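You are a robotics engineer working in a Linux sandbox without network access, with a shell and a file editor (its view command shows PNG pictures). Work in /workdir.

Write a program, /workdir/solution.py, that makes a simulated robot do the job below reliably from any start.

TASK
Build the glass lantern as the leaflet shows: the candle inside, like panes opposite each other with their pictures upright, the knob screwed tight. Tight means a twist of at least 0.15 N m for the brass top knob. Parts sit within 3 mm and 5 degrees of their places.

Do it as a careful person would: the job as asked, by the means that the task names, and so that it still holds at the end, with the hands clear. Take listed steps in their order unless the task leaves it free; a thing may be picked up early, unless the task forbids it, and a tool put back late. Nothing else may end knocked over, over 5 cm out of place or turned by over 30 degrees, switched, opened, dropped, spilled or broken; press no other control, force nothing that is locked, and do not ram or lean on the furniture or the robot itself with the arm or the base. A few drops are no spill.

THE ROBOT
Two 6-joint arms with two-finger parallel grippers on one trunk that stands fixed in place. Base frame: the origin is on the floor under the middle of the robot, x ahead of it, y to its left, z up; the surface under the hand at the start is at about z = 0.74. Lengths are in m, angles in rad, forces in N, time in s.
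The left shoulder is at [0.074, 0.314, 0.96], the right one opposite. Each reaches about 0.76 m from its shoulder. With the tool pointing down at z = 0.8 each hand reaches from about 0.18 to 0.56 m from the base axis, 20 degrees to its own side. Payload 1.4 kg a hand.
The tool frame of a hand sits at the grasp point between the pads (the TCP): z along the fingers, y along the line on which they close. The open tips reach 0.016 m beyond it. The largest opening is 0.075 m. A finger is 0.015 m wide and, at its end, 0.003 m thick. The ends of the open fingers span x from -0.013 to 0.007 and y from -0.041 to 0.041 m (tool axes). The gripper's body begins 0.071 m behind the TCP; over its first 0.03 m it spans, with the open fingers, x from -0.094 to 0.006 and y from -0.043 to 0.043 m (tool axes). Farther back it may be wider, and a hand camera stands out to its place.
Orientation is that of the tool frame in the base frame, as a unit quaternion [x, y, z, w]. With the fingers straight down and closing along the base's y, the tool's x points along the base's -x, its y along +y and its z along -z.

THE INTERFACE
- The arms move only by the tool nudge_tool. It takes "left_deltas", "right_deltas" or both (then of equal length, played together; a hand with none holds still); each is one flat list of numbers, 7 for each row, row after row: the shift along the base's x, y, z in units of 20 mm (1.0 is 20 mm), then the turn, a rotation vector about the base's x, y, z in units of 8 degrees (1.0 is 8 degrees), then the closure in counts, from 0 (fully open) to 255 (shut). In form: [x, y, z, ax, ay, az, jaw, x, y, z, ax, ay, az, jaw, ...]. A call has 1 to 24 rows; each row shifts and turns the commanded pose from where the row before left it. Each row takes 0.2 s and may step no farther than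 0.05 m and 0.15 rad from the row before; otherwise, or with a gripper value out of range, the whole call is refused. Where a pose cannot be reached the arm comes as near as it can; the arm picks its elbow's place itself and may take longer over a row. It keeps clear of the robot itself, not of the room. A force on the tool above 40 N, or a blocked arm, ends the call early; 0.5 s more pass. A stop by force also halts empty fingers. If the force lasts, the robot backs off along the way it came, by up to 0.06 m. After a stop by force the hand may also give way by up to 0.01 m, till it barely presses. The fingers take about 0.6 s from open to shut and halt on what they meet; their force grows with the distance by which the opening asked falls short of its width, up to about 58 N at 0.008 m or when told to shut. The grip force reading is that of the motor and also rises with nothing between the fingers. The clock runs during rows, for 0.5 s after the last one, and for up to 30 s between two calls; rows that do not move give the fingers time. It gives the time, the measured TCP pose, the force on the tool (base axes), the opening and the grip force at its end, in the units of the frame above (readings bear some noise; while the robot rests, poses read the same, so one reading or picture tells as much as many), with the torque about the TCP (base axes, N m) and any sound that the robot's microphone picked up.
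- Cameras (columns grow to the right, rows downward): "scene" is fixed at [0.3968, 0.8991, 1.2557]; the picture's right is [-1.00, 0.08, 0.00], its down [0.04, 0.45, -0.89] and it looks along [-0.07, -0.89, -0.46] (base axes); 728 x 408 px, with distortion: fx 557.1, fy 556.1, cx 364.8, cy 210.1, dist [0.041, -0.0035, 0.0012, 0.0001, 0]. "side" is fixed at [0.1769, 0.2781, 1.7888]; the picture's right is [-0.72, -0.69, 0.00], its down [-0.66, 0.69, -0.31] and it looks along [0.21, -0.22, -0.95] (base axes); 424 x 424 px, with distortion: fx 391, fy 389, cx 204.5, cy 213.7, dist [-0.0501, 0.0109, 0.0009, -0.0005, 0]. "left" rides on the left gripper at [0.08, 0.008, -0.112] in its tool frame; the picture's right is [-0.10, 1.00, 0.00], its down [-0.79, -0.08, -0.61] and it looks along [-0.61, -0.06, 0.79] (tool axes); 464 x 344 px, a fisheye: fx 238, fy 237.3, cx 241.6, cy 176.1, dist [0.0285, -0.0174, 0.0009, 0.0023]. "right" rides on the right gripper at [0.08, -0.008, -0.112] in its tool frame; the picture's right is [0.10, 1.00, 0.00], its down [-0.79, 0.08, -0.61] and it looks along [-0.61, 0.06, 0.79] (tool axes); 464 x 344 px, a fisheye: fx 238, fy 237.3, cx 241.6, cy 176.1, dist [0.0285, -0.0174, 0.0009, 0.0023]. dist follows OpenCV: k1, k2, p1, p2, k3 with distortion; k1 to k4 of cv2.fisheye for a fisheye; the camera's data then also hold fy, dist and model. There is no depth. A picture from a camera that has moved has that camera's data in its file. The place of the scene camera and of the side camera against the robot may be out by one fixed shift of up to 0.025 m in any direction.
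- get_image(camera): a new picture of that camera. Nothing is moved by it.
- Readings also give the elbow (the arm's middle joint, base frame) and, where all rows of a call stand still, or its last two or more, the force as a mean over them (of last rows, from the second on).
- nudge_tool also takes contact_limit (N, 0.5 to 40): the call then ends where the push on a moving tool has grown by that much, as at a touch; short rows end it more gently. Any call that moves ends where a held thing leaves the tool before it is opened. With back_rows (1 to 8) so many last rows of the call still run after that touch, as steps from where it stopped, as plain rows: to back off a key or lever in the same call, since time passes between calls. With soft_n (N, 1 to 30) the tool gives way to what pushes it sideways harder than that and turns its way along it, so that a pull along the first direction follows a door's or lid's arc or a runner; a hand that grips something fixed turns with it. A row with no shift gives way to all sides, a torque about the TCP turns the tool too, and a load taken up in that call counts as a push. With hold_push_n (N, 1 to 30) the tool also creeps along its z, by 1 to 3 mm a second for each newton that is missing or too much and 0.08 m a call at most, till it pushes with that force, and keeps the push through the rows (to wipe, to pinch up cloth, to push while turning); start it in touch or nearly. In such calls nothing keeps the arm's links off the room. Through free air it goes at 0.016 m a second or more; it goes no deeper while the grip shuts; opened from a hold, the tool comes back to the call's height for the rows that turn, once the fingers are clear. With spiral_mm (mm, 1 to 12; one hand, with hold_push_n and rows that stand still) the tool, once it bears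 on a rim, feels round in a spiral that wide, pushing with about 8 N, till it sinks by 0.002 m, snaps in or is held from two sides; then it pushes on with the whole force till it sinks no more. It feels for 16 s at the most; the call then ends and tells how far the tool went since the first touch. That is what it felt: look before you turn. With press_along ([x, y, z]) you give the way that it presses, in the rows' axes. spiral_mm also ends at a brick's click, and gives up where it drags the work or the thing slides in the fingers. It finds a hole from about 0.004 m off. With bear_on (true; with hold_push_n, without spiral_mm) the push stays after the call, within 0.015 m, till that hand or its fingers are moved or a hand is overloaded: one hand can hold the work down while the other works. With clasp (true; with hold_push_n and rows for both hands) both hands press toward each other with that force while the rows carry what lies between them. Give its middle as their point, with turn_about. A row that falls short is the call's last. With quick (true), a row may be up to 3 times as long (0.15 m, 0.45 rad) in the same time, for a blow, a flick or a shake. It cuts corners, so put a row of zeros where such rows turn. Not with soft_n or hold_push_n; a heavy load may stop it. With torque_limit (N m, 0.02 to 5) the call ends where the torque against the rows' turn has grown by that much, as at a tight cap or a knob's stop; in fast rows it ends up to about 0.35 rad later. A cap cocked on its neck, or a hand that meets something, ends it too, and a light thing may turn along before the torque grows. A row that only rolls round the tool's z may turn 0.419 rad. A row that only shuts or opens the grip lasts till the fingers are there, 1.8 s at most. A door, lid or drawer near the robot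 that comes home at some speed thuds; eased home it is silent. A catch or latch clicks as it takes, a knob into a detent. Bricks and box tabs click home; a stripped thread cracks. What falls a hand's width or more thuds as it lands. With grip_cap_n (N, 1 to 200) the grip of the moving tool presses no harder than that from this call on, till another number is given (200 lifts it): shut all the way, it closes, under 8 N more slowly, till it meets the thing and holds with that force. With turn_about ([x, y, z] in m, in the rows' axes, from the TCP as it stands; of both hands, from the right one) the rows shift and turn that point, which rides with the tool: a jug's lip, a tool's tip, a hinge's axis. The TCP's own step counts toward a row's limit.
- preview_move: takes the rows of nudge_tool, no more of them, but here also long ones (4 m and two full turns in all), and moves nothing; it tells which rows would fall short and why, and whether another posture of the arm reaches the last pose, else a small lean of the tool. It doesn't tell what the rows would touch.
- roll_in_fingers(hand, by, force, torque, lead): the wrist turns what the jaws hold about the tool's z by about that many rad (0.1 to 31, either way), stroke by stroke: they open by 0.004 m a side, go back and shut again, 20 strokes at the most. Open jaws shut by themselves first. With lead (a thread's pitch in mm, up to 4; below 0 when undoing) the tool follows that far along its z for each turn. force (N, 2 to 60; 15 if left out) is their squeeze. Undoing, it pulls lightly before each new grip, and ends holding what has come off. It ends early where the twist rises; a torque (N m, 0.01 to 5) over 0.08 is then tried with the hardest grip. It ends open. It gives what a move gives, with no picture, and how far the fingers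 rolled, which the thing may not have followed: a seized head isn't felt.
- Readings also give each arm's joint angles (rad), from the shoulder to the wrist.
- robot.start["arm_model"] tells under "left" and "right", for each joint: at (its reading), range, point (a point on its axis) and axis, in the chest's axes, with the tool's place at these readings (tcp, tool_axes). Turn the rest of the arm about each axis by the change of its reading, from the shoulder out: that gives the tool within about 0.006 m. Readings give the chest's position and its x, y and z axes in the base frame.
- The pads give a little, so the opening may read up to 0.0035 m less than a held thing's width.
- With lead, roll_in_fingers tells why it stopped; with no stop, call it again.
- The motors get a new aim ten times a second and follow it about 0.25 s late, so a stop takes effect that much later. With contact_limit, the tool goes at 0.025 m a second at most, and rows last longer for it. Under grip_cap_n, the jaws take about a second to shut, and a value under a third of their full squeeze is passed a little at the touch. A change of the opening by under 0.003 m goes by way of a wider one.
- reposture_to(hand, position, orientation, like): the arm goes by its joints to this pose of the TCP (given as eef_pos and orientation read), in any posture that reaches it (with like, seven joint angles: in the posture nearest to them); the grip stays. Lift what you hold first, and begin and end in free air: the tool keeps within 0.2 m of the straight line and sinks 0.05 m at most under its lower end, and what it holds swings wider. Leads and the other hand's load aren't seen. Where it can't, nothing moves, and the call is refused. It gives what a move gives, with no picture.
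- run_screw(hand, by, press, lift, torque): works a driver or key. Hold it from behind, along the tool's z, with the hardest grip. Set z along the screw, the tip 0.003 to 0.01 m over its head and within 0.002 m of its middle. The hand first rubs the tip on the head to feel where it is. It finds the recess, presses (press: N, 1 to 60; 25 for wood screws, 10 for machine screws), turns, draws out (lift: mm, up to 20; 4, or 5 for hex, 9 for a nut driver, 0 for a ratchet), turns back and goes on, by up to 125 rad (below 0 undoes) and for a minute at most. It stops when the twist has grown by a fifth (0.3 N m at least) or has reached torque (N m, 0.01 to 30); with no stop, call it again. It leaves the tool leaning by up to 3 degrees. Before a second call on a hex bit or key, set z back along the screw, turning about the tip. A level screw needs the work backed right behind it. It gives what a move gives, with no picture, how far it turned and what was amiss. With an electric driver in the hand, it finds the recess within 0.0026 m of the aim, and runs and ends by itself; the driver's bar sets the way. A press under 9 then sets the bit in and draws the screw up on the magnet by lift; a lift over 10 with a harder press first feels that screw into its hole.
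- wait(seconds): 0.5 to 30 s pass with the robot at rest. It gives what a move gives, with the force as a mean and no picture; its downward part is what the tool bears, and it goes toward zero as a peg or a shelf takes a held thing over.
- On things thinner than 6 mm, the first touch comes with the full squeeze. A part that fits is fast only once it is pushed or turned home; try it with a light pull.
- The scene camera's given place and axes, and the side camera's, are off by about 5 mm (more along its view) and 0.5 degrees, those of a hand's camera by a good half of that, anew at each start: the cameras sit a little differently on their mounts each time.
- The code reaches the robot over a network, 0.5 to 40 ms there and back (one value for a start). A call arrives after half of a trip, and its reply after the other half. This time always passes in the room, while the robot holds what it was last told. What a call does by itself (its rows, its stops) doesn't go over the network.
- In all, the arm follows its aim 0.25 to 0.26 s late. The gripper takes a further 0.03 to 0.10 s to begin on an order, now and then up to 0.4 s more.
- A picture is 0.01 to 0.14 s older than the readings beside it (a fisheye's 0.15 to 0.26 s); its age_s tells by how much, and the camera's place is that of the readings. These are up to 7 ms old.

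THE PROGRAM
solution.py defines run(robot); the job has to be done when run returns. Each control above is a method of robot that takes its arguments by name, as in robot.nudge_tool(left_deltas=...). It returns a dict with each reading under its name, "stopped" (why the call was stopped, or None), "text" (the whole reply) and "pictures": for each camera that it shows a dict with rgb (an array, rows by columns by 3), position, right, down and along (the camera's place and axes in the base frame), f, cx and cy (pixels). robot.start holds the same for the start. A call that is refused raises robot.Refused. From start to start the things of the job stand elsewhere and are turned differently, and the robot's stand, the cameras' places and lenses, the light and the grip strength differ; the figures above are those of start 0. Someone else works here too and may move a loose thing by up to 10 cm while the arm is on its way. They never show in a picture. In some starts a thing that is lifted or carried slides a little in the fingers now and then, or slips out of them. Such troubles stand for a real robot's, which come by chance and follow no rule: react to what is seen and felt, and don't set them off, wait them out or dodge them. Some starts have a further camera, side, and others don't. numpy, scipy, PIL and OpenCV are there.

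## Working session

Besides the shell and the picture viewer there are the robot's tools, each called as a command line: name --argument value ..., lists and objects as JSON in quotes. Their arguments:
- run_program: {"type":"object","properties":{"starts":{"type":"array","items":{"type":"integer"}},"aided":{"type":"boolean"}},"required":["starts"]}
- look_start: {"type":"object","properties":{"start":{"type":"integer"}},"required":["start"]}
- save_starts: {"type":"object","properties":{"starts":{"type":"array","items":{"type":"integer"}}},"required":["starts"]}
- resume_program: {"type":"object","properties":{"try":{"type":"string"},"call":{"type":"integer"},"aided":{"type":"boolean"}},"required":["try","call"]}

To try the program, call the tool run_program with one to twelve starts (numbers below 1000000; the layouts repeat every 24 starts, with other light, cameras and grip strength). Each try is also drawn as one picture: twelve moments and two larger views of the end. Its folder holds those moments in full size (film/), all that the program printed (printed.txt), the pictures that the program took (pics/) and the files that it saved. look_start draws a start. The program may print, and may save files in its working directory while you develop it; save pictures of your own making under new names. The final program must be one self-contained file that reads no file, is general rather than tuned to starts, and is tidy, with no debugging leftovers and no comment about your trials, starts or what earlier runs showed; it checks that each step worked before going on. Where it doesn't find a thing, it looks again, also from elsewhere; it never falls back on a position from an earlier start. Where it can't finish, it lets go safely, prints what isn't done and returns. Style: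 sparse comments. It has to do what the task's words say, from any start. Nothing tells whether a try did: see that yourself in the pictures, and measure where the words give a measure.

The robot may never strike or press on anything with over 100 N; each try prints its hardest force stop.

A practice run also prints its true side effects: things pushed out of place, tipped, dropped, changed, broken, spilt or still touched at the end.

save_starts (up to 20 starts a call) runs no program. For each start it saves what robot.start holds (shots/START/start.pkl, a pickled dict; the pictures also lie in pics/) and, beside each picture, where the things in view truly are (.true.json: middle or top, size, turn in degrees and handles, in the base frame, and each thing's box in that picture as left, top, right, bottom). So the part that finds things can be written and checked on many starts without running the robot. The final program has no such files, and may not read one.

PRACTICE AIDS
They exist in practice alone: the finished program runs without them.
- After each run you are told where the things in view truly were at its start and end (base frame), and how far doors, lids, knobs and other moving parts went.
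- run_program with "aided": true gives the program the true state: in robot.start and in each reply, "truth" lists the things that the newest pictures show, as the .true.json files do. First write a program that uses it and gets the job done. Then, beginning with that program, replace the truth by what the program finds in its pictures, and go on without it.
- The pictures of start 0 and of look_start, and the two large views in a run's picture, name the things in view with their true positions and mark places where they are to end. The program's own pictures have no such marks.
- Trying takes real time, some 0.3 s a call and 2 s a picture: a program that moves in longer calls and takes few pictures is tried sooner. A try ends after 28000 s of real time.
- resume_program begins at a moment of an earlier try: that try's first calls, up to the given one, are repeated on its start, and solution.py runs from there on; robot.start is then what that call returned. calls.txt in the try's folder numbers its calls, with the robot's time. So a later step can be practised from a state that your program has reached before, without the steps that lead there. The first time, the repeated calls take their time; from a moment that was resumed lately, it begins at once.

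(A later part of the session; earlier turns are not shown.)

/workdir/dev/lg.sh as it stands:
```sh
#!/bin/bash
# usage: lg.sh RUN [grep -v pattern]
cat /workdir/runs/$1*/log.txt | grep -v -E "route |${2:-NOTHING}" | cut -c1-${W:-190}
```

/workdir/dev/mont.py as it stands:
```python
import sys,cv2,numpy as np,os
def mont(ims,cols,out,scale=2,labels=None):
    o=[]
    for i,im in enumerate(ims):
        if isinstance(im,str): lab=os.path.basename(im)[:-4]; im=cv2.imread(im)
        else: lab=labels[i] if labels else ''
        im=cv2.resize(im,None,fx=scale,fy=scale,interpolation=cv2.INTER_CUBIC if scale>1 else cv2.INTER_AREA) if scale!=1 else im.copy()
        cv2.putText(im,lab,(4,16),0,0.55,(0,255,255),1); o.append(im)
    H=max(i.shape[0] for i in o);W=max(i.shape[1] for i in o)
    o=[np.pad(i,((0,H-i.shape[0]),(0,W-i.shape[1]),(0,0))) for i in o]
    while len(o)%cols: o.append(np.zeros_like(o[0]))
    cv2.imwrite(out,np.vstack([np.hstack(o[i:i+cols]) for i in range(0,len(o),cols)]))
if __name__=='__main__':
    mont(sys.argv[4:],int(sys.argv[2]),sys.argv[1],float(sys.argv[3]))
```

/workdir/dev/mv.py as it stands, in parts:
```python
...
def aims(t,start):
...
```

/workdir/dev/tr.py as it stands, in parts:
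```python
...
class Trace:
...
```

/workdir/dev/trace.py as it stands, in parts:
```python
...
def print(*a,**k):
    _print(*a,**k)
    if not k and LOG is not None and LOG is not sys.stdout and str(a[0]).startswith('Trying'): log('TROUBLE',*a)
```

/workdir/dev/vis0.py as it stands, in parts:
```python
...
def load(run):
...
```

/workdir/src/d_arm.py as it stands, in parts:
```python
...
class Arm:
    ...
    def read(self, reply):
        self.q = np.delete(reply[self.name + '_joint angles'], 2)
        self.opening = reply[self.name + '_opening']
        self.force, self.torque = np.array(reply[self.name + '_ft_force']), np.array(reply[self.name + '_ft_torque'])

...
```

resume_program --try "021_start38" --call 102 --aided true

```text
start 38: the program ran to its end; ended at 602 s after 441 calls; force stops 0; side effects: lantern post0 is still touched; picture: runs/023_start38/film.png
truly, at the start (base frame, m): lantern plinth middle [0.409, 0.011, 0.753], turned 71.0 degrees; grooved post middle [0.352, 0.29, 0.818], turned -90.0 degrees; grooved post middle [0.416, 0.29, 0.818], turned -90.0 degrees; grooved post middle [0.48, 0.29, 0.818], turned -90.0 degrees; grooved post middle [0.544, 0.29, 0.818], turned -90.0 degrees; sand dollar pane middle [0.419, 0.41, 0.805], turned -90.0 degrees; starfish pane middle [0.355, 0.41, 0.805], turned -90.0 degrees; starfish pane middle [0.483, 0.41, 0.805], turned -90.0 degrees; sand dollar pane middle [0.547, 0.41, 0.805], turned -90.0 degrees; brass candle cup middle [0.512, -0.373, 0.758], turned -178.0 degrees; stub candle middle [0.543, -0.053, 0.758], turned -34.0 degrees; lantern roof middle [0.567, -0.173, 0.781], turned 180.0 degrees; copper cowl middle [0.353, -0.16, 0.76], turned 85.0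 degrees; brass top knob middle [0.429, -0.289, 0.766], turned -64.0 degrees; pane board middle [0.448, 0.37, 0.749], turned -90.0 degrees; roof board middle [0.448, -0.23, 0.746], turned -90.0 degrees
truly, at the end (base frame, m): lantern plinth middle [0.326, 0.105, 0.753], turned 90.0 degrees; grooved post middle [0.279, 0.157, 0.841], turned -91.0 degrees; grooved post middle [0.416, 0.29, 0.818], turned -90.0 degrees; grooved post middle [0.48, 0.29, 0.818], turned -90.0 degrees; grooved post middle [0.544, 0.29, 0.818], turned -90.0 degrees; sand dollar pane middle [0.419, 0.41, 0.805], turned -90.0 degrees; starfish pane middle [0.355, 0.41, 0.805], turned -90.0 degrees; starfish pane middle [0.483, 0.41, 0.805], turned -90.0 degrees; sand dollar pane middle [0.547, 0.41, 0.805], turned -90.0 degrees; brass candle cup middle [0.325, 0.106, 0.766], turned -103.0 degrees; stub candle middle [0.325, 0.106, 0.776], turned -3.0 degrees; lantern roof middle [0.567, -0.173, 0.781], turned 180.0 degrees; copper cowl middle [0.353, -0.16, 0.76], turned 85.0 degrees; brass top knob middle [0.429, -0.289, 0.766], turned -64.0 degrees; pane board middle [0.448, 0.37, 0.749], turned -90.0 degrees; roof board middle [0.448, -0.23, 0.746], turned -90.0 degrees
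Trying again: the candle would not go in.
Trying again: the post would not go in.
Trying again: the post would not go in.
Trying again: the post would not go in.
Trying again: the post would not go in.
FAILED 4 Trouble('the post would not go in')
```

```bash
cd /workdir; W=150 dev/lg.sh 023 | head -130
```

```text
102 RESUMED /workdir/runs/021_start38/state2.pkl 0.0
102  pick cup right cost 0.64 pitch -0 lean 0
104   resight cup True m0.69 f0.88 n139 err[0.1 -1.1 -2.2] t11/15 0.1s
106   resight cup True m0.72 f0.88 n138 err[1.2 -0.2 -1.3] t12/15 0.1s
119   held cup m0.50 n121 grip [-3.2 -0.3 27.7][0.0 -0.5 -0.0] op51.1 err[1.2 -1.3 -1.3] t12/15
119  insert cup
122   work 86 52 off[0.9 0.2 28.4][0.0 0.3 -0.1] rel[1.1 -0.9 -0.6] t3 g[-3.2 -0.3 27.7][0.0 -0.5 -0.0]
126   work 84 53 off[0.3 -0.8 15.1][-0.2 -0.2 0.1] rel[1.1 -0.7 -0.9] t3 g[-3.2 -0.3 27.7][0.0 -0.5 -0.0]
127   work 84 52 off[0.3 -0.8 15.1][-0.3 -0.2 0.1] rel[1.1 -0.6 -0.9] t3 g[-3.2 -0.3 27.7][0.0 -0.5 -0.0]
128   work 84 52 off[0.2 -0.8 15.1][-0.3 -0.2 0.1] rel[1.1 -0.6 -0.9] t3 g[-3.2 -0.3 27.7][0.0 -0.5 -0.0]
129   work 84 53 off[0.2 -0.8 15.1][-0.3 -0.2 0.1] rel[1.1 -0.6 -0.9] t3 g[-3.2 -0.3 27.7][0.0 -0.5 -0.0]
130     slide [-0.1 0.8 7.5][-0.1 -0.3 0.2] aim z 4.0 F [-0.8 -2.2  0.7]
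131   work 82 58 off[0.4 1.4 8.3][-0.1 -0.4 0.2] rel[0.8 -0.6 -0.7] t3 g[-3.2 -0.3 27.7][0.0 -0.5 -0.0]
132     slide [0.2 -1.0 17.8][-0.2 -0.2 0.2] aim z 20.0 F [ 0.7  0.1 -0.7]
133   work 84 50 off[-1.1 -1.3 16.8][-0.2 -0.2 0.2] rel[1.7 -0.7 -1.2] t3 g[-3.2 -0.3 27.7][0.0 -0.5 -0.0]
137   work 84 51 off[-0.0 0.3 16.7][-0.0 0.1 0.0] rel[1.2 -0.6 -1.3] t3 g[-3.2 -0.3 27.7][0.0 -0.5 -0.0]
138     slide [-0.3 0.6 4.0][-0.1 -0.0 0.1] aim z 4.0 F [ 0.   0.8 -0.7]
139   work 83 59 off[0.3 0.6 4.5][-0.2 -0.0 0.0] rel[1.5 -0.2 -1.5] t3 g[-3.2 -0.3 27.7][0.0 -0.5 -0.0]
140     slide [0.7 1.4 2.1][0.3 -0.2 0.0] aim z -5.0 F [0.3 0.9 2.3]
141   work 82 63 off[0.4 0.6 1.3][0.2 -0.1 0.0] rel[1.5 -0.3 -0.7] t3 g[-3.2 -0.3 27.7][0.0 -0.5 -0.0]
141  inserted [0.4 0.6 1.3][0.2 -0.1 0.0] F [0.3 0.9 2.3]
144   work 84 err[-0.1 0.1 -0.1] t0/0
144   misfit cup m0.78 n105 [-0.4 0.5 -0.1][-0.2 -0.9 0.0] true [-1.0 1.1 0.0] t0
144 STEP 2 the cup done; resume at call 143 clock 249 cpu 2
144  pick candle right cost 0.85 pitch -20 lean 0
146   resight candle True m0.82 f0.88 n90 err[-0.6 -1.1 0.8] t1/0 0.2s
148   resight candle True m0.77 f0.85 n90 err[-0.7 -1.6 0.8] t1/0 0.2s
161   held candle m0.79 n70 grip [-8.0 -0.5 42.7][0.2 -22.7 -0.0] op40.1 err[1.3 -0.1 0.0] t2/1
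161  insert candle
163   work 92 66 off[1.3 -0.6 35.9][0.4 -0.1 -0.2] rel[1.9 -0.1 -0.1] t2 g[-8.0 -0.5 42.7][0.2 -22.7 -0.0]
171   work 91 70 off[-0.3 1.2 24.8][-0.0 -0.1 0.3] rel[1.5 0.1 -0.2] t2 g[-8.0 -0.5 42.7][0.2 -22.7 -0.0]
173   work 92 73 off[-0.3 0.6 24.8][-0.0 -0.1 0.2] rel[1.5 -0.4 -0.2] t2 g[-8.0 -0.5 42.7][0.2 -22.7 -0.0]
174     slide [1.8 1.2 19.5][0.1 -0.5 -0.0] aim z 12.5 F [-0.2  0.3 -0.7]
175   work 91 69 off[0.6 0.1 19.1][-0.0 -0.4 -0.1] rel[0.9 -0.6 0.1] t2 g[-7.5 -0.4 42.6][0.2 -22.8 -0.0]
176     slide [-0.9 -0.4 27.9][0.2 0.3 -0.1] aim z 28.5 F [ 0.6  0.7 -0.8]
177   work 91 77 off[-0.9 0.2 27.3][0.2 0.4 -0.1] rel[0.9 -0.9 0.3] t1 g[-7.5 -0.4 42.6][0.2 -22.8 -0.0]
181   work 92 75 off[0.1 -0.3 23.9][0.0 -0.2 -0.1] rel[1.3 -0.4 -0.1] t2 g[-7.5 -0.4 42.6][0.2 -22.8 -0.0]
182     slide [3.3 -0.5 18.4][0.0 -0.9 -0.1] aim z 12.5 F [ 0.2  0.2 -0.2]
183   work 92 71 off[3.4 -0.8 18.8][-0.0 -0.9 -0.2] rel[0.8 -0.7 -0.2] t2 g[-7.5 -0.4 42.6][0.2 -22.8 -0.0]
184     slide [-0.0 0.5 25.3][-0.0 0.0 0.3] aim z 28.5 F [-0.3  0.1 -1.4]
185   work 92 76 off[0.2 -0.7 25.6][-0.0 -0.0 0.2] rel[1.0 0.0 -0.4] t2 g[-7.5 -0.4 42.6][0.2 -22.8 -0.0]
186   work 92 76 off[0.2 -0.7 25.6][-0.0 -0.1 0.2] rel[1.0 0.0 -0.4] t2 g[-7.5 -0.4 42.6][0.2 -22.8 -0.0]
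187   work 92 77 off[0.2 -0.7 25.6][-0.0 -0.1 0.2] rel[1.0 0.0 -0.4] t2 g[-7.5 -0.4 42.6][0.2 -22.8 -0.0]
188   work 92 76 off[0.2 -0.7 25.6][-0.0 -0.1 0.2] rel[1.1 0.0 -0.4] t2 g[-7.5 -0.4 42.6][0.2 -22.8 -0.0]
189     slide [3.6 -0.4 20.3][-0.1 -0.6 0.3] aim z 12.5 F [-0.6 -0.6  0.4]
190   work 91 72 off[3.3 -0.8 20.2][-0.1 -0.5 0.2] rel[0.8 -0.8 0.2] t2 g[-7.5 -0.4 42.6][0.2 -22.8 -0.0]
191     slide [0.9 -1.1 29.5][-0.0 0.2 0.2] aim z 28.5 F [ 0.   0.1 -1.1]
192   work 92 75 off[0.8 -0.4 29.1][-0.0 0.2 0.2] rel[0.8 -0.2 0.1] t1 g[-7.5 -0.4 42.6][0.2 -22.8 -0.0]
194   work 91 75 off[0.5 0.2 26.5][0.1 -0.2 -0.2] rel[1.7 0.1 0.5] t2 g[-7.5 -0.4 42.6][0.2 -22.8 -0.0]
195     slide [1.5 1.2 16.9][0.1 -0.7 -0.2] aim z 12.5 F [-1.1 -0.7 -1. ]
196   work 91 66 off[0.5 0.7 17.2][0.1 -0.7 -0.2] rel[1.2 -0.9 0.2] t2 g[-7.5 -0.4 42.6][0.2 -22.8 -0.0]
197     slide [-0.1 0.5 26.2][0.0 -0.0 -0.1] aim z 28.5 F [ 0.5 -0.7 -0.3]
198   work 91 75 off[-0.2 0.9 25.8][0.0 0.0 -0.2] rel[0.7 -0.6 -0.2] t1 g[-7.5 -0.4 42.6][0.2 -22.8 -0.0]
199   work 91 77 off[-0.1 0.9 25.8][0.1 0.1 -0.2] rel[0.7 -0.6 -0.2] t1 g[-7.5 -0.4 42.6][0.2 -22.8 -0.0]
200   work 91 76 off[-0.1 0.9 25.8][0.1 0.1 -0.2] rel[0.8 -0.6 -0.2] t1 g[-7.5 -0.4 42.6][0.2 -22.8 -0.0]
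201   work 91 76 off[-0.1 0.9 25.8][0.1 0.1 -0.2] rel[0.8 -0.6 -0.2] t1 g[-7.5 -0.4 42.6][0.2 -22.8 -0.0]
202   work 91 76 off[-0.1 0.9 25.8][0.1 0.1 -0.2] rel[0.8 -0.6 -0.2] t1 g[-7.5 -0.4 42.6][0.2 -22.8 -0.0]
203     slide [1.7 0.7 19.6][0.0 -0.6 -0.2] aim z 12.5 F [ 0.4 -0.4 -0.8]
204   work 92 69 off[2.1 0.7 19.9][0.0 -0.7 -0.1] rel[1.5 -0.5 -0.1] t2 g[-7.5 -0.4 42.6][0.2 -22.8 -0.0]
205     slide [-1.9 -0.3 27.3][-0.1 0.3 0.2] aim z 28.5 F [-1.3  0.3 -1.7]
205 TROUBLE Trying again: the candle would not go in.
205  insert candle
207   work 91 68 off[0.8 0.3 36.2][-0.1 -0.1 0.2] rel[1.2 -0.3 0.2] t2 g[-7.5 -0.4 42.6][0.2 -22.8 -0.0]
214   work 91 75 off[-0.9 -0.8 22.5][0.1 0.1 -0.2] rel[1.2 -0.5 -0.5] t1 g[-7.5 -0.4 42.6][0.2 -22.8 -0.0]
218   work 92 75 off[-0.7 -1.2 23.9][-0.1 -0.1 0.1] rel[0.8 0.0 -0.1] t2 g[-7.5 -0.4 42.6][0.2 -22.8 -0.0]
224   work 91 76 off[0.4 0.2 24.0][-0.0 -0.2 0.1] rel[0.7 -0.4 -0.0] t2 g[-7.5 -0.4 42.6][0.2 -22.8 -0.0]
225     slide [0.8 1.1 15.0][-0.0 -0.2 0.3] aim z 12.5 F [ 1.9  2.3 -1.4]
226   work 91 72 off[1.2 0.3 15.2][-0.1 -0.3 0.2] rel[1.6 -0.4 0.2] t2 g[-7.5 -0.4 42.6][0.2 -22.8 -0.0]
227     slide [2.2 0.2 0.2][-0.0 -0.5 0.0] aim z -5.0 F [ 0.3 -0.8  2.5]
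228   work 90 52 off[-0.1 0.7 0.3][0.1 -0.6 0.1] rel[-0.7 -0.6 -0.7] t0 g[-5.6 -0.1 42.5][0.1 -22.7 -0.0]
228  inserted [-0.1 0.7 0.3][0.1 -0.6 0.1] F [ 0.3 -0.8  2.5]
231   work 93 err[0.2 -0.1 0.2] t0/0
231   misfit candle m0.89 n54 [-0.4 0.9 1.0][0.7 -1.5 0.0] true [-0.9 1.0 0.0] t0
231 STEP 3 the candle done; resume at call 230 clock 330 cpu 5
231  pick post left cost 0.53 pitch -0 lean 0
234   resight post True m0.82 f0.75 n116 err[-1.5 -0.0 0.9] t0/0 0.1s
236   resight post True m0.87 f0.73 n122 err[-1.3 -0.6 2.3] t1/0 0.1s
243   held post m0.83 n103 grip [-1.7 -0.5 108.7][0.2 -0.4 -0.1] op17.4 err[-2.1 0.4 2.0] t0/0
243  insert post
245   work 90 88 off[3.6 -0.5 27.5][-0.0 -0.7 -0.3] rel[-1.9 -0.2 2.4] t0 g[-1.7 -0.5 108.7][0.2 -0.4 -0.1]
248   work 89 87 off[-0.8 -0.9 14.1][0.1 -0.1 0.1] rel[-1.6 0.4 2.1] t1 g[-1.7 -0.5 108.7][0.2 -0.4 -0.1]
251   work 90 88 off[0.3 0.9 14.8][0.0 0.1 0.1] rel[-1.3 0.3 2.8] t1 g[-1.7 -0.5 108.7][0.2 -0.4 -0.1]
252   work 90 88 off[0.2 0.9 15.0][0.1 0.1 0.1] rel[-1.3 0.3 2.9] t1 g[-1.7 -0.5 108.7][0.2 -0.4 -0.1]
253   work 90 87 off[0.2 0.9 15.1][0.2 0.1 0.1] rel[-1.3 0.3 3.0] t1 g[-1.7 -0.5 108.7][0.2 -0.4 -0.1]
254   work 91 88 off[0.2 0.9 15.3][0.3 0.1 0.1] rel[-1.3 0.3 3.1] t1 g[-1.7 -0.5 108.7][0.2 -0.4 -0.1]
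255     slide [-0.2 0.4 5.8][0.2 0.3 0.0] aim z 3.0 F [-0.4 -1.2  0.4]
256   work 92 87 off[-0.8 0.2 6.0][0.2 0.3 0.1] rel[-2.1 -0.2 2.8] t1 g[-1.7 -0.5 108.7][0.2 -0.4 -0.1]
257     slide [-0.1 -0.1 3.4][-0.1 -0.2 -0.0] aim z -5.0 F [-0.8  0.   6.5]
258   work 91 85 off[-1.0 0.1 3.0][0.0 -0.1 0.1] rel[-1.7 0.1 2.6] t1 g[-1.7 -0.5 108.7][0.2 -0.4 -0.1]
259     slide [0.5 -0.2 16.1][0.1 0.0 0.1] aim z 19.0 F [-0.8  0.5 -1.1]
260   work 90 86 off[0.8 -0.5 16.3][0.2 0.0 0.0] rel[-1.8 -0.6 2.8] t1 g[-1.7 -0.5 108.7][0.2 -0.4 -0.1]
261   work 90 87 off[0.8 -0.6 16.3][0.3 0.0 0.1] rel[-1.8 -0.6 2.7] t1 g[-1.7 -0.5 108.7][0.2 -0.4 -0.1]
264   work 91 86 off[0.4 0.6 15.4][0.1 0.1 -0.2] rel[-2.1 -0.1 2.8] t1 g[-1.7 -0.5 108.7][0.2 -0.4 -0.1]
265   work 90 87 off[0.4 0.6 15.4][0.1 0.0 -0.1] rel[-2.1 -0.1 2.8] t1 g[-1.7 -0.5 108.7][0.2 -0.4 -0.1]
266     slide [-0.8 0.6 3.2][-0.1 0.2 -0.0] aim z 3.0 F [ 0.2 -0.8  0.7]
267   work 91 83 off[-1.0 0.1 3.4][-0.1 0.1 -0.0] rel[-1.3 -0.5 2.9] t1 g[-1.7 -0.5 108.7][0.2 -0.4 -0.1]
268     slide [-0.4 -0.3 3.3][-0.1 -0.1 -0.0] aim z -5.0 F [ 1.1 -0.6  8. ]
269   work 92 82 off[-1.0 0.1 3.4][-0.1 0.0 0.0] rel[-1.5 -0.5 2.8] t1 g[-1.7 -0.5 108.7][0.2 -0.4 -0.1]
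270     slide [-0.4 -0.5 15.5][0.1 0.3 0.0] aim z 19.0 F [ 0.9  0.1 -0.4]
271   work 91 87 off[1.0 -1.1 15.6][0.1 0.3 0.1] rel[-1.2 0.3 3.0] t1 g[-1.7 -0.5 108.7][0.2 -0.4 -0.1]
279   work 90 88 off[-0.5 0.9 14.5][0.1 0.1 -0.0] rel[-1.7 0.5 2.9] t1 g[-1.7 -0.5 108.7][0.2 -0.4 -0.1]
282   work 91 87 off[0.0 0.2 14.9][0.1 -0.2 -0.1] rel[-1.6 -0.2 3.3] t1 g[-1.7 -0.5 108.7][0.2 -0.4 -0.1]
283     slide [-0.7 0.6 4.9][0.0 -0.1 0.0] aim z 3.0 F [ 0.4 -0.4  0.4]
284   work 91 85 off[-1.0 -0.6 5.1][-0.0 -0.1 -0.1] rel[-1.6 -0.2 2.6] t1 g[-1.7 -0.5 108.7][0.2 -0.4 -0.1]
285     slide [-0.8 -0.3 3.2][-0.2 -0.1 -0.0] aim z -5.0 F [ 0.4 -0.6  6.5]
286   work 91 83 off[-1.0 -0.6 3.5][-0.2 -0.1 -0.1] rel[-1.6 -0.1 3.0] t1 g[-1.7 -0.5 108.7][0.2 -0.4 -0.1]
287     slide [-0.3 -1.5 16.1][-0.2 -0.0 -0.1] aim z 19.0 F [-0.2 -0.4 -0.4]
288   work 91 87 off[0.6 -1.6 16.1][-0.1 -0.0 -0.1] rel[-1.8 0.1 3.5] t1 g[-1.7 -0.5 108.7][0.2 -0.4 -0.1]
290   work 91 87 off[0.2 -1.4 16.4][-0.1 -0.1 -0.1] rel[-1.4 -0.9 3.0] t1 g[-1.7 -0.5 108.7][0.2 -0.4 -0.1]
293   work 91 87 off[-0.2 1.1 16.1][0.0 -0.0 0.2] rel[-1.6 -0.3 3.4] t1 g[-1.7 -0.5 108.7][0.2 -0.4 -0.1]
295   work 91 87 off[0.6 0.5 15.0][0.0 -0.0 0.2] rel[-1.7 0.2 3.3] t1 g[-1.7 -0.5 108.7][0.2 -0.4 -0.1]
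296   work 91 87 off[0.6 0.5 15.0][0.0 -0.1 0.2] rel[-1.7 0.2 3.4] t1 g[-1.7 -0.5 108.7][0.2 -0.4 -0.1]
297     slide [-0.3 0.2 3.9][-0.1 0.3 0.2] aim z 3.0 F [-0.8 -0.6  0.6]
298   work 91 83 off[-1.1 0.1 3.9][-0.2 0.3 0.2] rel[-2.1 -0.3 3.3] t1 g[-1.7 -0.5 108.7][0.2 -0.4 -0.1]
299     slide [-0.9 -0.0 3.7][-0.2 0.1 0.1] aim z -5.0 F [0.2 0.4 9.6]
300   work 91 83 off[-1.1 -0.0 3.7][-0.2 0.1 0.2] rel[-2.3 -0.3 3.1] t1 g[-1.7 -0.5 108.7][0.2 -0.4 -0.1]
301     slide [-0.8 -1.1 15.4][-0.2 0.2 0.1] aim z 19.0 F [ 0.4  0.2 -0.7]
302   work 92 87 off[-0.3 -0.3 15.2][-0.1 0.2 0.2] rel[-1.3 -0.3 3.5] t1 g[-1.7 -0.5 108.7][0.2 -0.4 -0.1]
303   work 91 87 off[-0.2 -0.3 15.2][-0.1 0.2 0.2] rel[-1.3 0.7 3.5] t1 g[-1.7 -0.5 108.7][0.2 -0.4 -0.1]
304     slide [-1.2 0.4 7.4][-0.1 0.2 0.2] aim z 3.0 F [0.2 1.2 0.4]
305   work 92 86 off[-1.1 0.0 7.5][-0.1 0.2 0.2] rel[-2.1 -0.1 2.9] t1 g[-1.7 -0.5 108.7][0.2 -0.4 -0.1]
306     slide [0.8 1.9 20.0][0.2 -0.0 0.2] aim z 19.0 F [ 2.1 -0.7 -0.2]
306 TROUBLE Trying again: the post would not go in.
306  insert post
309   work 88 82 off[-2.0 2.5 24.0][0.2 -0.2 0.0] rel[-1.2 -0.4 2.7] t0 g[-1.7 -0.5 108.7][0.2 -0.4 -0.1]
315   work 90 83 off[1.5 0.9 14.7][-0.0 -0.4 -0.0] rel[-0.9 -0.1 1.8] t0 g[-1.7 -0.5 108.7][0.2 -0.4 -0.1]
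317   work 90 82 off[0.4 -0.2 15.1][-0.3 -0.4 -0.0] rel[-0.8 -0.1 2.1] t0 g[-1.7 -0.5 108.7][0.2 -0.4 -0.1]
318     slide [-0.2 -0.9 5.8][-0.2 -0.4 -0.1] aim z 3.0 F [-0.1 -0.8  0.5]
319   work 92 79 off[-0.9 -0.1 5.8][-0.3 -0.5 -0.1] rel[-1.1 -0.0 1.8] t0 g[-1.7 -0.5 108.7][0.2 -0.4 -0.1]
320     slide [0.0 1.2 2.3][0.1 -0.2 -0.1] aim z -5.0 F [-0.1  0.4  5.4]
```

```bash
cd /workdir; wc -l dev/mv.py; head -c 1500 dev/mv.py; cat > /tmp/f.py <<'EOF'
exec(open('/workdir/dev/lib.py').read())
V,D,M=pickle.load(open(glob.glob('/workdir/runs/021*')[0]+'/trace.pkl','rb'))
print(M[5][3].keys());print(M[5][3]['text'][:600])
EOF
python /tmp/f.py
```

```text
10 dev/mv.py
exec(open('/workdir/dev/tr.py').read().split("if sys.argv[0]")[0])
def aims(t,start):
    T={s:chain(s,np.delete(start[n+'_joint angles'],2))[2] for s,n in((1,'left'),(-1,'right'))};out=[]
    for c,n,k,r in t.moves:
        for s,h in((1,'left'),(-1,'right')):
            if h+'_deltas' in k:
                rows=np.array(k[h+'_deltas']).reshape(-1,7)
                for w in rows: T[s]=pose(rot(w[3:6]*rad(8))@T[s][:3,:3],T[s][:3,3]+w[:3]*.02)
                out.append((c,s,len(rows),joints_for(s,T[s]),np.delete(r[h+'_joint angles'],2),r))
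    return out
dict_keys(['stopped', 'text', 'clock', 'left_eef_pos', 'left_orientation', 'left_ft_force', 'left_mean force', 'left_ft_torque', 'left_opening', 'left_finger_force', 'left_joint angles', 'left_elbow', 'right_eef_pos', 'right_orientation', 'right_ft_force', 'right_mean force', 'right_ft_torque', 'right_opening', 'right_finger_force', 'right_joint angles', 'right_elbow', "left joints allow a turn about the tool's z of", 'chest position', 'chest axes'])
clock: 16.6
left_eef_pos: [0.3049, 0.2103, 0.9677]
left_orientation: [0.172, 0.981, 0.015, -0.094]
left_ft_force: [0.3, -0.4, 0.7]
left_mean force: [-0.18, 0.27, -0.1]
left_ft_torque: [0.0, -0.01, 0.02]
left_opening: 0.0752
left_finger_force: 0.0
left_joint angles: [0.347, 0.298, 0.0, 1.58, 1.454, 1.567, 0.0]
left_elbow: [0.1537, 0.2688, 1.2119]
right_eef_pos: [0.2016, -0.4396, 0.9799]
right_orientation: [0.383, 0.924, -0.007, -0.008]
right_ft_force: [0.8, -0.1, 0.9]
right_mean force: [0.21, 0.16, -0.28]
right_ft_torque: [-0.03, -0.01, -0.01]
right_opening: 0.0748
right_finger_force: 0.1
right
```

```bash
cd /workdir; cat > /tmp/f.py <<'EOF'
import sys;sys.argv=['x']
exec(open('/workdir/dev/mv.py').read())
t=Trace('021');start=pickle.load(open('/workdir/shots/38/start.pkl','rb')) if glob.glob('/workdir/shots/38') else None
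if start is None:
    r0=t.moves[0][3];print('no shot');start={'right_joint angles':r0['right_joint angles'],'left_joint angles':r0['left_joint angles']}
A=[a for a in aims(t,start) if a[1]==-1 and 115<a[0]<200]
np.set_printoptions(precision=0,suppress=True,linewidth=200)
for p,a in zip(A,A[1:]):
    print(a[0],a[2],'daim',(a[3]-p[3])*1e3,'dq',(a[4]-p[4])*1e3,'lag',(a[3]-a[4])*1e3)
EOF
python /tmp/f.py | head -60
```

```text
no shot
118 3 daim [ -3.  75.   2. -28.  -9.  -7.] dq [ -3.  33.   7. -17. -37.  -9.] lag [ -916. -1026.  1587.  -535.   -15.  -126.]
119 2 daim [ -2.   3. -12.  14.  -5.   1.] dq [ -5.   4. -20.  10. -10.   0.] lag [ -913. -1027.  1594.  -530.   -10.  -125.]
120 2 daim [-1.  1.  5. -5.  6. -3.] dq [  1.  10. -10.   7.   0.   0.] lag [ -914. -1036.  1609.  -542.    -4.  -128.]
121 2 daim [-5. -7.  2.  2.  0. -6.] dq [ 0. -2. 10. -3.  0.  0.] lag [ -919. -1042.  1602.  -537.    -4.  -133.]
122 2 daim [ -1. -10.  -2.   6.  -4.  -2.] dq [-1. -1.  7. -2.  3.  0.] lag [ -920. -1051.  1593.  -530.   -11.  -136.]
123 2 daim [  2. -14.  -4.  11.  -9.   0.] dq [  3. -16.  11. -14.   0.   0.] lag [ -920. -1049.  1578.  -505.   -20.  -136.]
124 2 daim [-0.  8. -4.  1.  6.  1.] dq [ -2.   2. -12.  12.   0.   0.] lag [ -919. -1043.  1586.  -516.   -14.  -135.]
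125 2 daim [  1.  10.   4. -11.   5.  -0.] dq [ 2.  1. 14. -8.  0.  0.] lag [ -920. -1034.  1577.  -519.    -9.  -135.]
127 2 daim [  6.  -8.  15. -34.   9.  10.] dq [  2.   4. -13.  -4.  26.   2.] lag [ -916. -1046.  1605.  -549.   -27.  -128.]
128 2 daim [ -3.   2.  10. -11.   3.  -0.] dq [  0.  -2.  32. -19.  -1.   0.] lag [ -919. -1042.  1582.  -541.   -22.  -128.]
129 2 daim [  5. -16.  -6.  16.  -5.   8.] dq [  1.  -2. -28.  21.   7.  10.] lag [ -915. -1056.  1604.  -545.   -34.  -130.]
130 2 daim [ -3.  10.   7. -12.  -2.  -9.] dq [  2.  -5.  38. -31.  -4.  -7.] lag [ -919. -1041.  1573.  -526.   -32.  -132.]
131 2 daim [  3.  -7. -13.  20.  -1.   5.] dq [ -3.   0. -24.  19.   0.  -1.] lag [ -914. -1048.  1584.  -526.   -33.  -125.]
132 2 daim [ 2.  5.  5. -7.  3.  3.] dq [ 1.  2. -9.  7.  0.  1.] lag [ -913. -1044.  1598.  -540.   -30.  -124.]
133 2 daim [ -1.  10.   7. -14.   3.  -1.] dq [0. 7. 0. 3. 0. 0.] lag [ -914. -1041.  1606.  -557.   -27.  -124.]
137 2 daim [-1. -9.  7. -5. -6.  0.] dq [  0.  -4.  21. -21.  -2.   0.] lag [ -915. -1046.  1592.  -541.   -31.  -124.]
138 2 daim [  3. -17.  -2.  14.  -2.   3.] dq [ 4.  0. -7. 11.  4.  2.] lag [ -916. -1063.  1597.  -538.   -37.  -123.]
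139 2 daim [-3. -5. -4.  5. -7. -0.] dq [ -2. -17.  21. -19.   0.   5.] lag [ -917. -1052.  1572.  -513.   -44.  -128.]
141 2 daim [ 11. -51.  35. -18.  12.   9.] dq [ 16. -28.  44. -25.  30.  13.] lag [ -922. -1075.  1563.  -506.   -61.  -132.]
142 2 daim [ 3. -4. -1. -1.  2.  3.] dq [ 2. -4.  0.  0.  5.  0.] lag [ -921. -1074.  1562.  -507.   -64.  -129.]
144 8 daim [  2.  45.  27. -72.   0.   2.] dq [  1.  14.   0. -24.   2.   5.] lag [ -920. -1044.  1589.  -555.   -66.  -133.]
146 5 daim [-10.  11. -77. 106.  -5. -11.] dq [-17.  18. -77.  76. -30. -12.] lag [ -914. -1051.  1589.  -524.   -41.  -132.]
148 2 daim [-14.  61. -30.  24.  -4. -21.] dq [-16.  31. -33.  32. -47. -27.] lag [ -912. -1021.  1593.  -532.     2.  -126.]
150 2 daim [  8. -16.  31. -47.  13.  13.] dq [  7.   6.  12. -12.  30.  14.] lag [ -911. -1043.  1612.  -567.   -15.  -127.]
151 2 daim [ -1. -17.   3.   2. -10.  -3.] dq [  2. -14.  23. -25.   3.  -1.] lag [ -913. -1047.  1591.  -540.   -28.  -129.]
152 2 daim [-0. -8. -5. 12.  1. -0.] dq [ 0. -6.  5. -2.  0.  0.] lag [ -913. -1048.  1582.  -526.   -27.  -129.]
154 2 daim [ 10. -11.   4.   6.   5.   8.] dq [  5.   0. -18.  20.   5.   3.] lag [ -908. -1059.  1603.  -539.   -26.  -124.]
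155 2 daim [  2.  10.   5. -14.   1.   1.] dq [ 2.  0.  6. -9.  0.  0.] lag [ -909. -1049.  1602.  -544.   -26.  -123.]
157 2 daim [-3. 10. -0. -7.  5. -1.] dq [ 0.  0.  3. -2.  0.  0.] lag [ -912. -1039.  1599.  -550.   -20.  -124.]
158 2 daim [-3.  7. -2. -4.  4. -1.] dq [-4.  9. -9. 11. -2. -3.] lag [ -911. -1041.  1606.  -565.   -14.  -122.]
159 2 daim [ 2. -7.  4. -4. -3.  3.] dq [ 2.  0. -5. -4.  4.  1.] lag [ -911. -1048.  1615.  -565.   -21.  -119.]
160 2 daim [-4. -0.  2. -0.  1. -2.] dq [ 0.  0.  4. -3.  0.  0.] lag [ -915. -1048.  1613.  -562.   -20.  -121.]
163 2 daim [-5.  1. -2.  1. -1. -1.] dq [ 0. -2. 17. -4.  0.  4.] lag [ -920. -1045.  1594.  -557.   -20.  -126.]
164 2 daim [  0.  -6. -10.   9.  -9.   1.] dq [ -2. -10.   4.  -9.   3.   3.] lag [ -918. -1041.  1581.  -540.   -33.  -128.]
166 7 daim [  1.  38.  21. -59.   0.   1.] dq [ -1.  10.  -2. -19.   0.   0.] lag [ -916. -1014.  1604.  -579.   -32.  -127.]
168 6 daim [ -1. -36. -47. 101.   0.  -7.] dq [ -5.   0. -40.  56.  -8.  -7.] lag [ -912. -1050.  1597.  -534.   -24.  -127.]
170 2 daim [-2. 24. -8. 18. -4. -7.] dq [  0.  14. -28.  25. -28. -12.] lag [ -914. -1040.  1617.  -541.    -0.  -122.]
171 2 daim [ -6.  13.   5. -14.   4.   2.] dq [-2.  4. 15. -9. -5.  5.] lag [ -918. -1031.  1607.  -546.     9.  -125.]
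172 2 daim [-0. -6. -2.  3. -0. -0.] dq [ -4.   5. -13.   9.   1.  -1.] lag [ -914. -1042.  1618.  -553.     8.  -124.]
173 2 daim [  2. -11.   7.  -2.  -2.  -1.] dq [  2.  -7.  22. -18.   2.   1.] lag [ -914. -1046.  1603.  -537.     4.  -126.]
174 2 daim [  3. -11.  -4.  13.  -1.   2.] dq [ 2.  0. -9. 12.  2.  0.] lag [ -913. -1057.  1609.  -536.     1.  -124.]
175 2 daim [ 0. -2. -2.  1. -4.  1.] dq [ 0. -5. -1. -5.  3.  0.] lag [ -912. -1054.  1608.  -530.    -6.  -123.]
176 2 daim [-1.  7.  1. -2.  3. -1.] dq [-2.  0.  3.  2. -3.  2.] lag [ -911. -1047.  1606.  -534.    -1.  -126.]
178 2 daim [  8.   3.  12. -24.   7.   4.] dq [ 4.  0. -2. -5. 10. -2.] lag [ -907. -1044.  1620.  -553.    -4.  -120.]
179 2 daim [  1.  12.   5. -13.   6.   3.] dq [ 0. 10. -3.  1.  0.  0.] lag [ -906. -1042.  1628.  -568.     2.  -117.]
181 2 daim [ 10. -20.  16. -15.   6.  10.] dq [  5.  -3.  17. -12.  16.   6.] lag [ -902. -1059.  1627.  -571.    -8.  -113.]
182 2 daim [  6. -16.  -2.  11.  -6.   6.] dq [ 5. -4. -1.  2.  5.  3.] lag [ -901. -1071.  1626.  -562.   -19.  -110.]
183 2 daim [-1. -0. -7.  6. -6.  1.] dq [-2. -5. -7. -4. -2.  5.] lag [ -900. -1066.  1626.  -552.   -23.  -114.]
184 2 daim [-2.  9.  2. -4.  8. -7.] dq [  2.   7. -16.  16.   0.  -7.] lag [ -904. -1064.  1644.  -572.   -15.  -114.]
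185 2 daim [ -6.  11.   4. -13.   2.  -2.] dq [ -2.   0.  17. -12.   2.   0.] lag [ -908. -1053.  1631.  -573.   -15.  -116.]
187 2 daim [-10.  13. -21.  29.  -6.  -6.] dq [ -5.   9. -19.  19. -19.  -3.] lag [ -912. -1049.  1629.  -563.    -3.  -119.]
188 2 daim [-5.  1. -5.  5. -2. -3.] dq [0. 0. 0. 0. 0. 0.] lag [ -917. -1048.  1624.  -558.    -4.  -122.]
189 2 daim [-5.  1. -5.  5. -2. -3.] dq [-5. -2.  4.  0. -2.  2.] lag [ -918. -1046.  1616.  -554.    -4.  -128.]
190 2 daim [ 3. -6.  2.  1. -2. -2.] dq [  2.  -9.  22. -16.   0.   0.] lag [ -917. -1042.  1596.  -537.    -6.  -130.]
191 2 daim [ 4. -3. -6.  9.  0.  1.] dq [  0.   2. -20.  14.   0.  -7.] lag [ -912. -1047.  1610.  -541.    -6.  -122.]
192 2 daim [ 1.  6.  4. -8.  3.  5.] dq [ 0.  2. -4.  6.  2.  3.] lag [ -911. -1043.  1617.  -555.    -4.  -120.]
193 2 daim [ 1.  7.  4. -9. -1.  2.] dq [ -2.   9. -12.   0.  -5.   0.] lag [ -908. -1045.  1633.  -564.    -0.  -118.]
194 2 daim [-1. -4.  8. -5.  5. -2.] dq [0. 1. 5. 3. 0. 0.] lag [ -910. -1051.  1636.  -572.     4.  -121.]
196 2 daim [  6. -21.  17. -21.   2.   5.] dq [  5.  -3.  21. -21.  21.   5.] lag [ -908. -1068.  1632.  -571.   -14.  -120.]
```

save_starts --starts '[38]'

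```text
shots/38: start.pkl, pics/000_scene.true.json, pics/000_right.true.json, pics/000_left.true.json, pics/000_side.true.json
```

```bash
cd /workdir; python /tmp/f.py | head -50
```

```text
118 3 daim [ -7.  36.  -7.  -8. -44. -10.] dq [ -3.  33.   7. -17. -37.  -9.] lag [ -1.  11. -20.   7.  -6.   0.]
119 2 daim [ -4.   3. -14.   9.  -7.  -1.] dq [ -5.   4. -20.  10. -10.   0.] lag [  0.  10. -14.   6.  -3.  -1.]
120 2 daim [ 1. -1.  6. -1.  3. -1.] dq [  1.  10. -10.   7.   0.   0.] lag [ 0. -0.  2. -2. -0. -1.]
121 2 daim [  0. -11.  16.  -8.   3.  -1.] dq [ 0. -2. 10. -3.  0.  0.] lag [ 0. -9.  8. -6.  3. -2.]
122 2 daim [ 0. -9.  6. -5.  3. -1.] dq [-1. -1.  7. -2.  3.  0.] lag [  2. -17.   7.  -9.   2.  -3.]
123 2 daim [ 1. -8. -1. -3. -0. -1.] dq [  3. -16.  11. -14.   0.   0.] lag [-0. -8. -5.  3.  2. -4.]
124 2 daim [ -2.   8. -12.  11.  -0.  -1.] dq [ -2.   2. -12.  12.   0.   0.] lag [ 0. -2. -5.  2.  2. -5.]
125 2 daim [ 0.  6.  0. -1. -0. -1.] dq [ 2.  1. 14. -8.  0.  0.] lag [ -2.   4. -19.   9.   2.  -6.]
127 2 daim [  3.  -1.   6. -15.  27.   6.] dq [  2.   4. -13.  -4.  26.   2.] lag [-0. -1.  0. -1.  3. -2.]
128 2 daim [  1.  -5.  19. -11.   1.   4.] dq [  0.  -2.  32. -19.  -1.   0.] lag [  1.  -4. -13.   7.   5.   3.]
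129 2 daim [  1.  -3. -13.   8.   2.   4.] dq [  1.  -2. -28.  21.   7.  10.] lag [ 1. -5.  2. -6.  0. -3.]
130 2 daim [  0.  -1.  15. -13.  -5.  -6.] dq [  2.  -5.  38. -31.  -4.  -7.] lag [ -0.  -1. -21.  13.  -1.  -2.]
131 2 daim [ -2.   4. -23.  18.  -1.   1.] dq [ -3.   0. -24.  19.   0.  -1.] lag [  1.   3. -20.  12.  -2.   0.]
132 2 daim [ 1.  4.  1. -1. -1.  2.] dq [ 1.  2. -9.  7.  0.  1.] lag [  1.   5. -10.   5.  -3.   1.]
133 2 daim [ 0.  2. 10. -8. -1.  1.] dq [0. 7. 0. 3. 0. 0.] lag [ 2.  1. -0. -6. -3.  2.]
137 2 daim [  2. -11.  19. -16.   1.   3.] dq [  0.  -4.  21. -21.  -2.   0.] lag [ 4. -6. -3. -1. -0.  5.]
138 2 daim [ 2. -7. -2.  5.  3.  3.] dq [ 4.  0. -7. 11.  4.  2.] lag [  2. -13.   2.  -7.  -1.   6.]
139 2 daim [-2. -7.  5. -6. -1.  1.] dq [ -2. -17.  21. -19.   0.   5.] lag [  3.  -3. -14.   5.  -2.   2.]
141 2 daim [ 17. -27.  38. -22.  35.  13.] dq [ 16. -28.  44. -25.  30.  13.] lag [  3.  -2. -20.   9.   3.   2.]
142 2 daim [ 1.  1. -6.  3.  5.  0.] dq [ 2. -4.  0.  0.  5.  0.] lag [  2.   4. -26.  12.   3.   3.]
144 8 daim [  0.  16.  23. -39.   0.   0.] dq [  1.  14.   0. -24.   2.   5.] lag [ 1.  6. -3. -3.  1. -2.]
146 5 daim [-20.  25. -96.  92. -36. -19.] dq [-17.  18. -77.  76. -30. -12.] lag [ -2.  13. -22.  12.  -4.  -9.]
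148 2 daim [-14.  32. -33.  31. -46. -20.] dq [-16.  31. -33.  32. -47. -27.] lag [ -0.  14. -22.  11.  -4.  -2.]
150 2 daim [  9. -10.  29. -28.  34.  13.] dq [  7.   6.  12. -12.  30.  14.] lag [ 2. -2. -5. -5. -0. -3.]
151 2 daim [  2. -16.  17. -16.   4.  -1.] dq [  2. -14.  23. -25.   3.  -1.] lag [  2.  -4. -11.   3.   1.  -3.]
152 2 daim [-0. -2. -6.  9.  1. -0.] dq [ 0. -6.  5. -2.  0.  0.] lag [  2.   0. -22.  14.   1.  -3.]
154 2 daim [  5.   6. -16.  14.   4.   3.] dq [  5.   0. -18.  20.   5.   3.] lag [  2.   6. -21.   8.   1.  -3.]
155 2 daim [ 0.  6.  2. -6. -1.  0.] dq [ 2.  0.  6. -9.  0.  0.] lag [  0.  12. -25.  12.  -0.  -3.]
157 2 daim [-2.  4.  0.  1.  2. -0.] dq [ 0.  0.  3. -2.  0.  0.] lag [ -2.  16. -28.  15.   1.  -3.]
158 2 daim [-2.  4. -3.  3.  2. -0.] dq [-4.  9. -9. 11. -2. -3.] lag [ -0.  11. -22.   7.   5.  -0.]
159 2 daim [ 2. -5.  6. -8.  4.  3.] dq [ 2.  0. -5. -4.  4.  1.] lag [ -1.   6. -10.   3.   5.   1.]
160 2 daim [-0. -5. 11. -4. -0.  2.] dq [ 0.  0.  4. -3.  0.  0.] lag [-1.  1. -3.  2.  5.  3.]
163 2 daim [-2. -5.  9. -5. -0.  2.] dq [ 0. -2. 17. -4.  0.  4.] lag [ -3.  -2. -11.   1.   4.   2.]
164 2 daim [-2. -3. -8. -1. -0. -2.] dq [ -2. -10.   4.  -9.   3.   3.] lag [ -4.   5. -23.  10.   1.  -3.]
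166 7 daim [  0.  13.  21. -34.  -0.   0.] dq [ -1.  10.  -2. -19.   0.   0.] lag [-2.  8. -0. -5.  1. -3.]
168 6 daim [ -5.  -0. -63.  75. -15. -10.] dq [ -5.   0. -40.  56.  -8.  -7.] lag [ -2.   8. -24.  14.  -6.  -6.]
170 2 daim [ -2.  15. -14.  16. -29.  -7.] dq [  0.  14. -28.  25. -28. -12.] lag [ -4.   9. -10.   5.  -6.  -1.]
171 2 daim [-2.  1. 14. -9. -1.  5.] dq [-2.  4. 15. -9. -5.  5.] lag [ -5.   5. -10.   5.  -2.  -1.]
172 2 daim [-0. -3. -1.  0.  4. -0.] dq [ -4.   5. -13.   9.   1.  -1.] lag [-1. -3.  2. -4.  1.  0.]
173 2 daim [ 4. -8. 12. -9.  3.  1.] dq [  2.  -7.  22. -18.   2.   1.] lag [ 1. -4. -8.  5.  3.  0.]
174 2 daim [  2.  -1. -10.   9.   1.  -0.] dq [ 2.  0. -9. 12.  2.  0.] lag [ 0. -6. -8.  2.  2.  0.]
175 2 daim [-0. -1. -1. -3. -1. -0.] dq [ 0. -5. -1. -5.  3.  0.] lag [ 0. -2. -8.  4. -2.  0.]
176 2 daim [-0.  4.  0.  2. -4. -0.] dq [-2.  0.  3.  2. -3.  2.] lag [  2.   2. -11.   5.  -2.  -2.]
178 2 daim [ 4.  8. -3. -5. 11. -0.] dq [ 4.  0. -2. -5. 10. -2.] lag [  2.  10. -12.   5.  -1.   0.]
179 2 daim [-0.  8. -1.  0.  1.  2.] dq [ 0. 10. -3.  1.  0.  0.] lag [  2.   8. -11.   4.   0.   2.]
181 2 daim [ 8. -7.  9. -9. 18.  8.] dq [  5.  -3.  17. -12.  16.   6.] lag [  4.   4. -19.   7.   3.   4.]
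182 2 daim [ 3. -4. -8.  3.  2.  2.] dq [ 5. -4. -1.  2.  5.  3.] lag [  2.   4. -26.   8.   0.   4.]
183 2 daim [-2.  0. -7.  1. -3. -1.] dq [-2. -5. -7. -4. -2.  5.] lag [  2.   9. -26.  13.  -1.  -2.]
184 2 daim [-0.  5. -0.  5. -1. -6.] dq [  2.   7. -16.  16.   0.  -7.] lag [ -1.   7. -10.   2.  -1.  -0.]
185 2 daim [ -2.  -2.  16. -11.  -1.   1.] dq [ -2.   0.  17. -12.   2.   0.] lag [ -1.   6. -11.   3.  -4.   1.]
```

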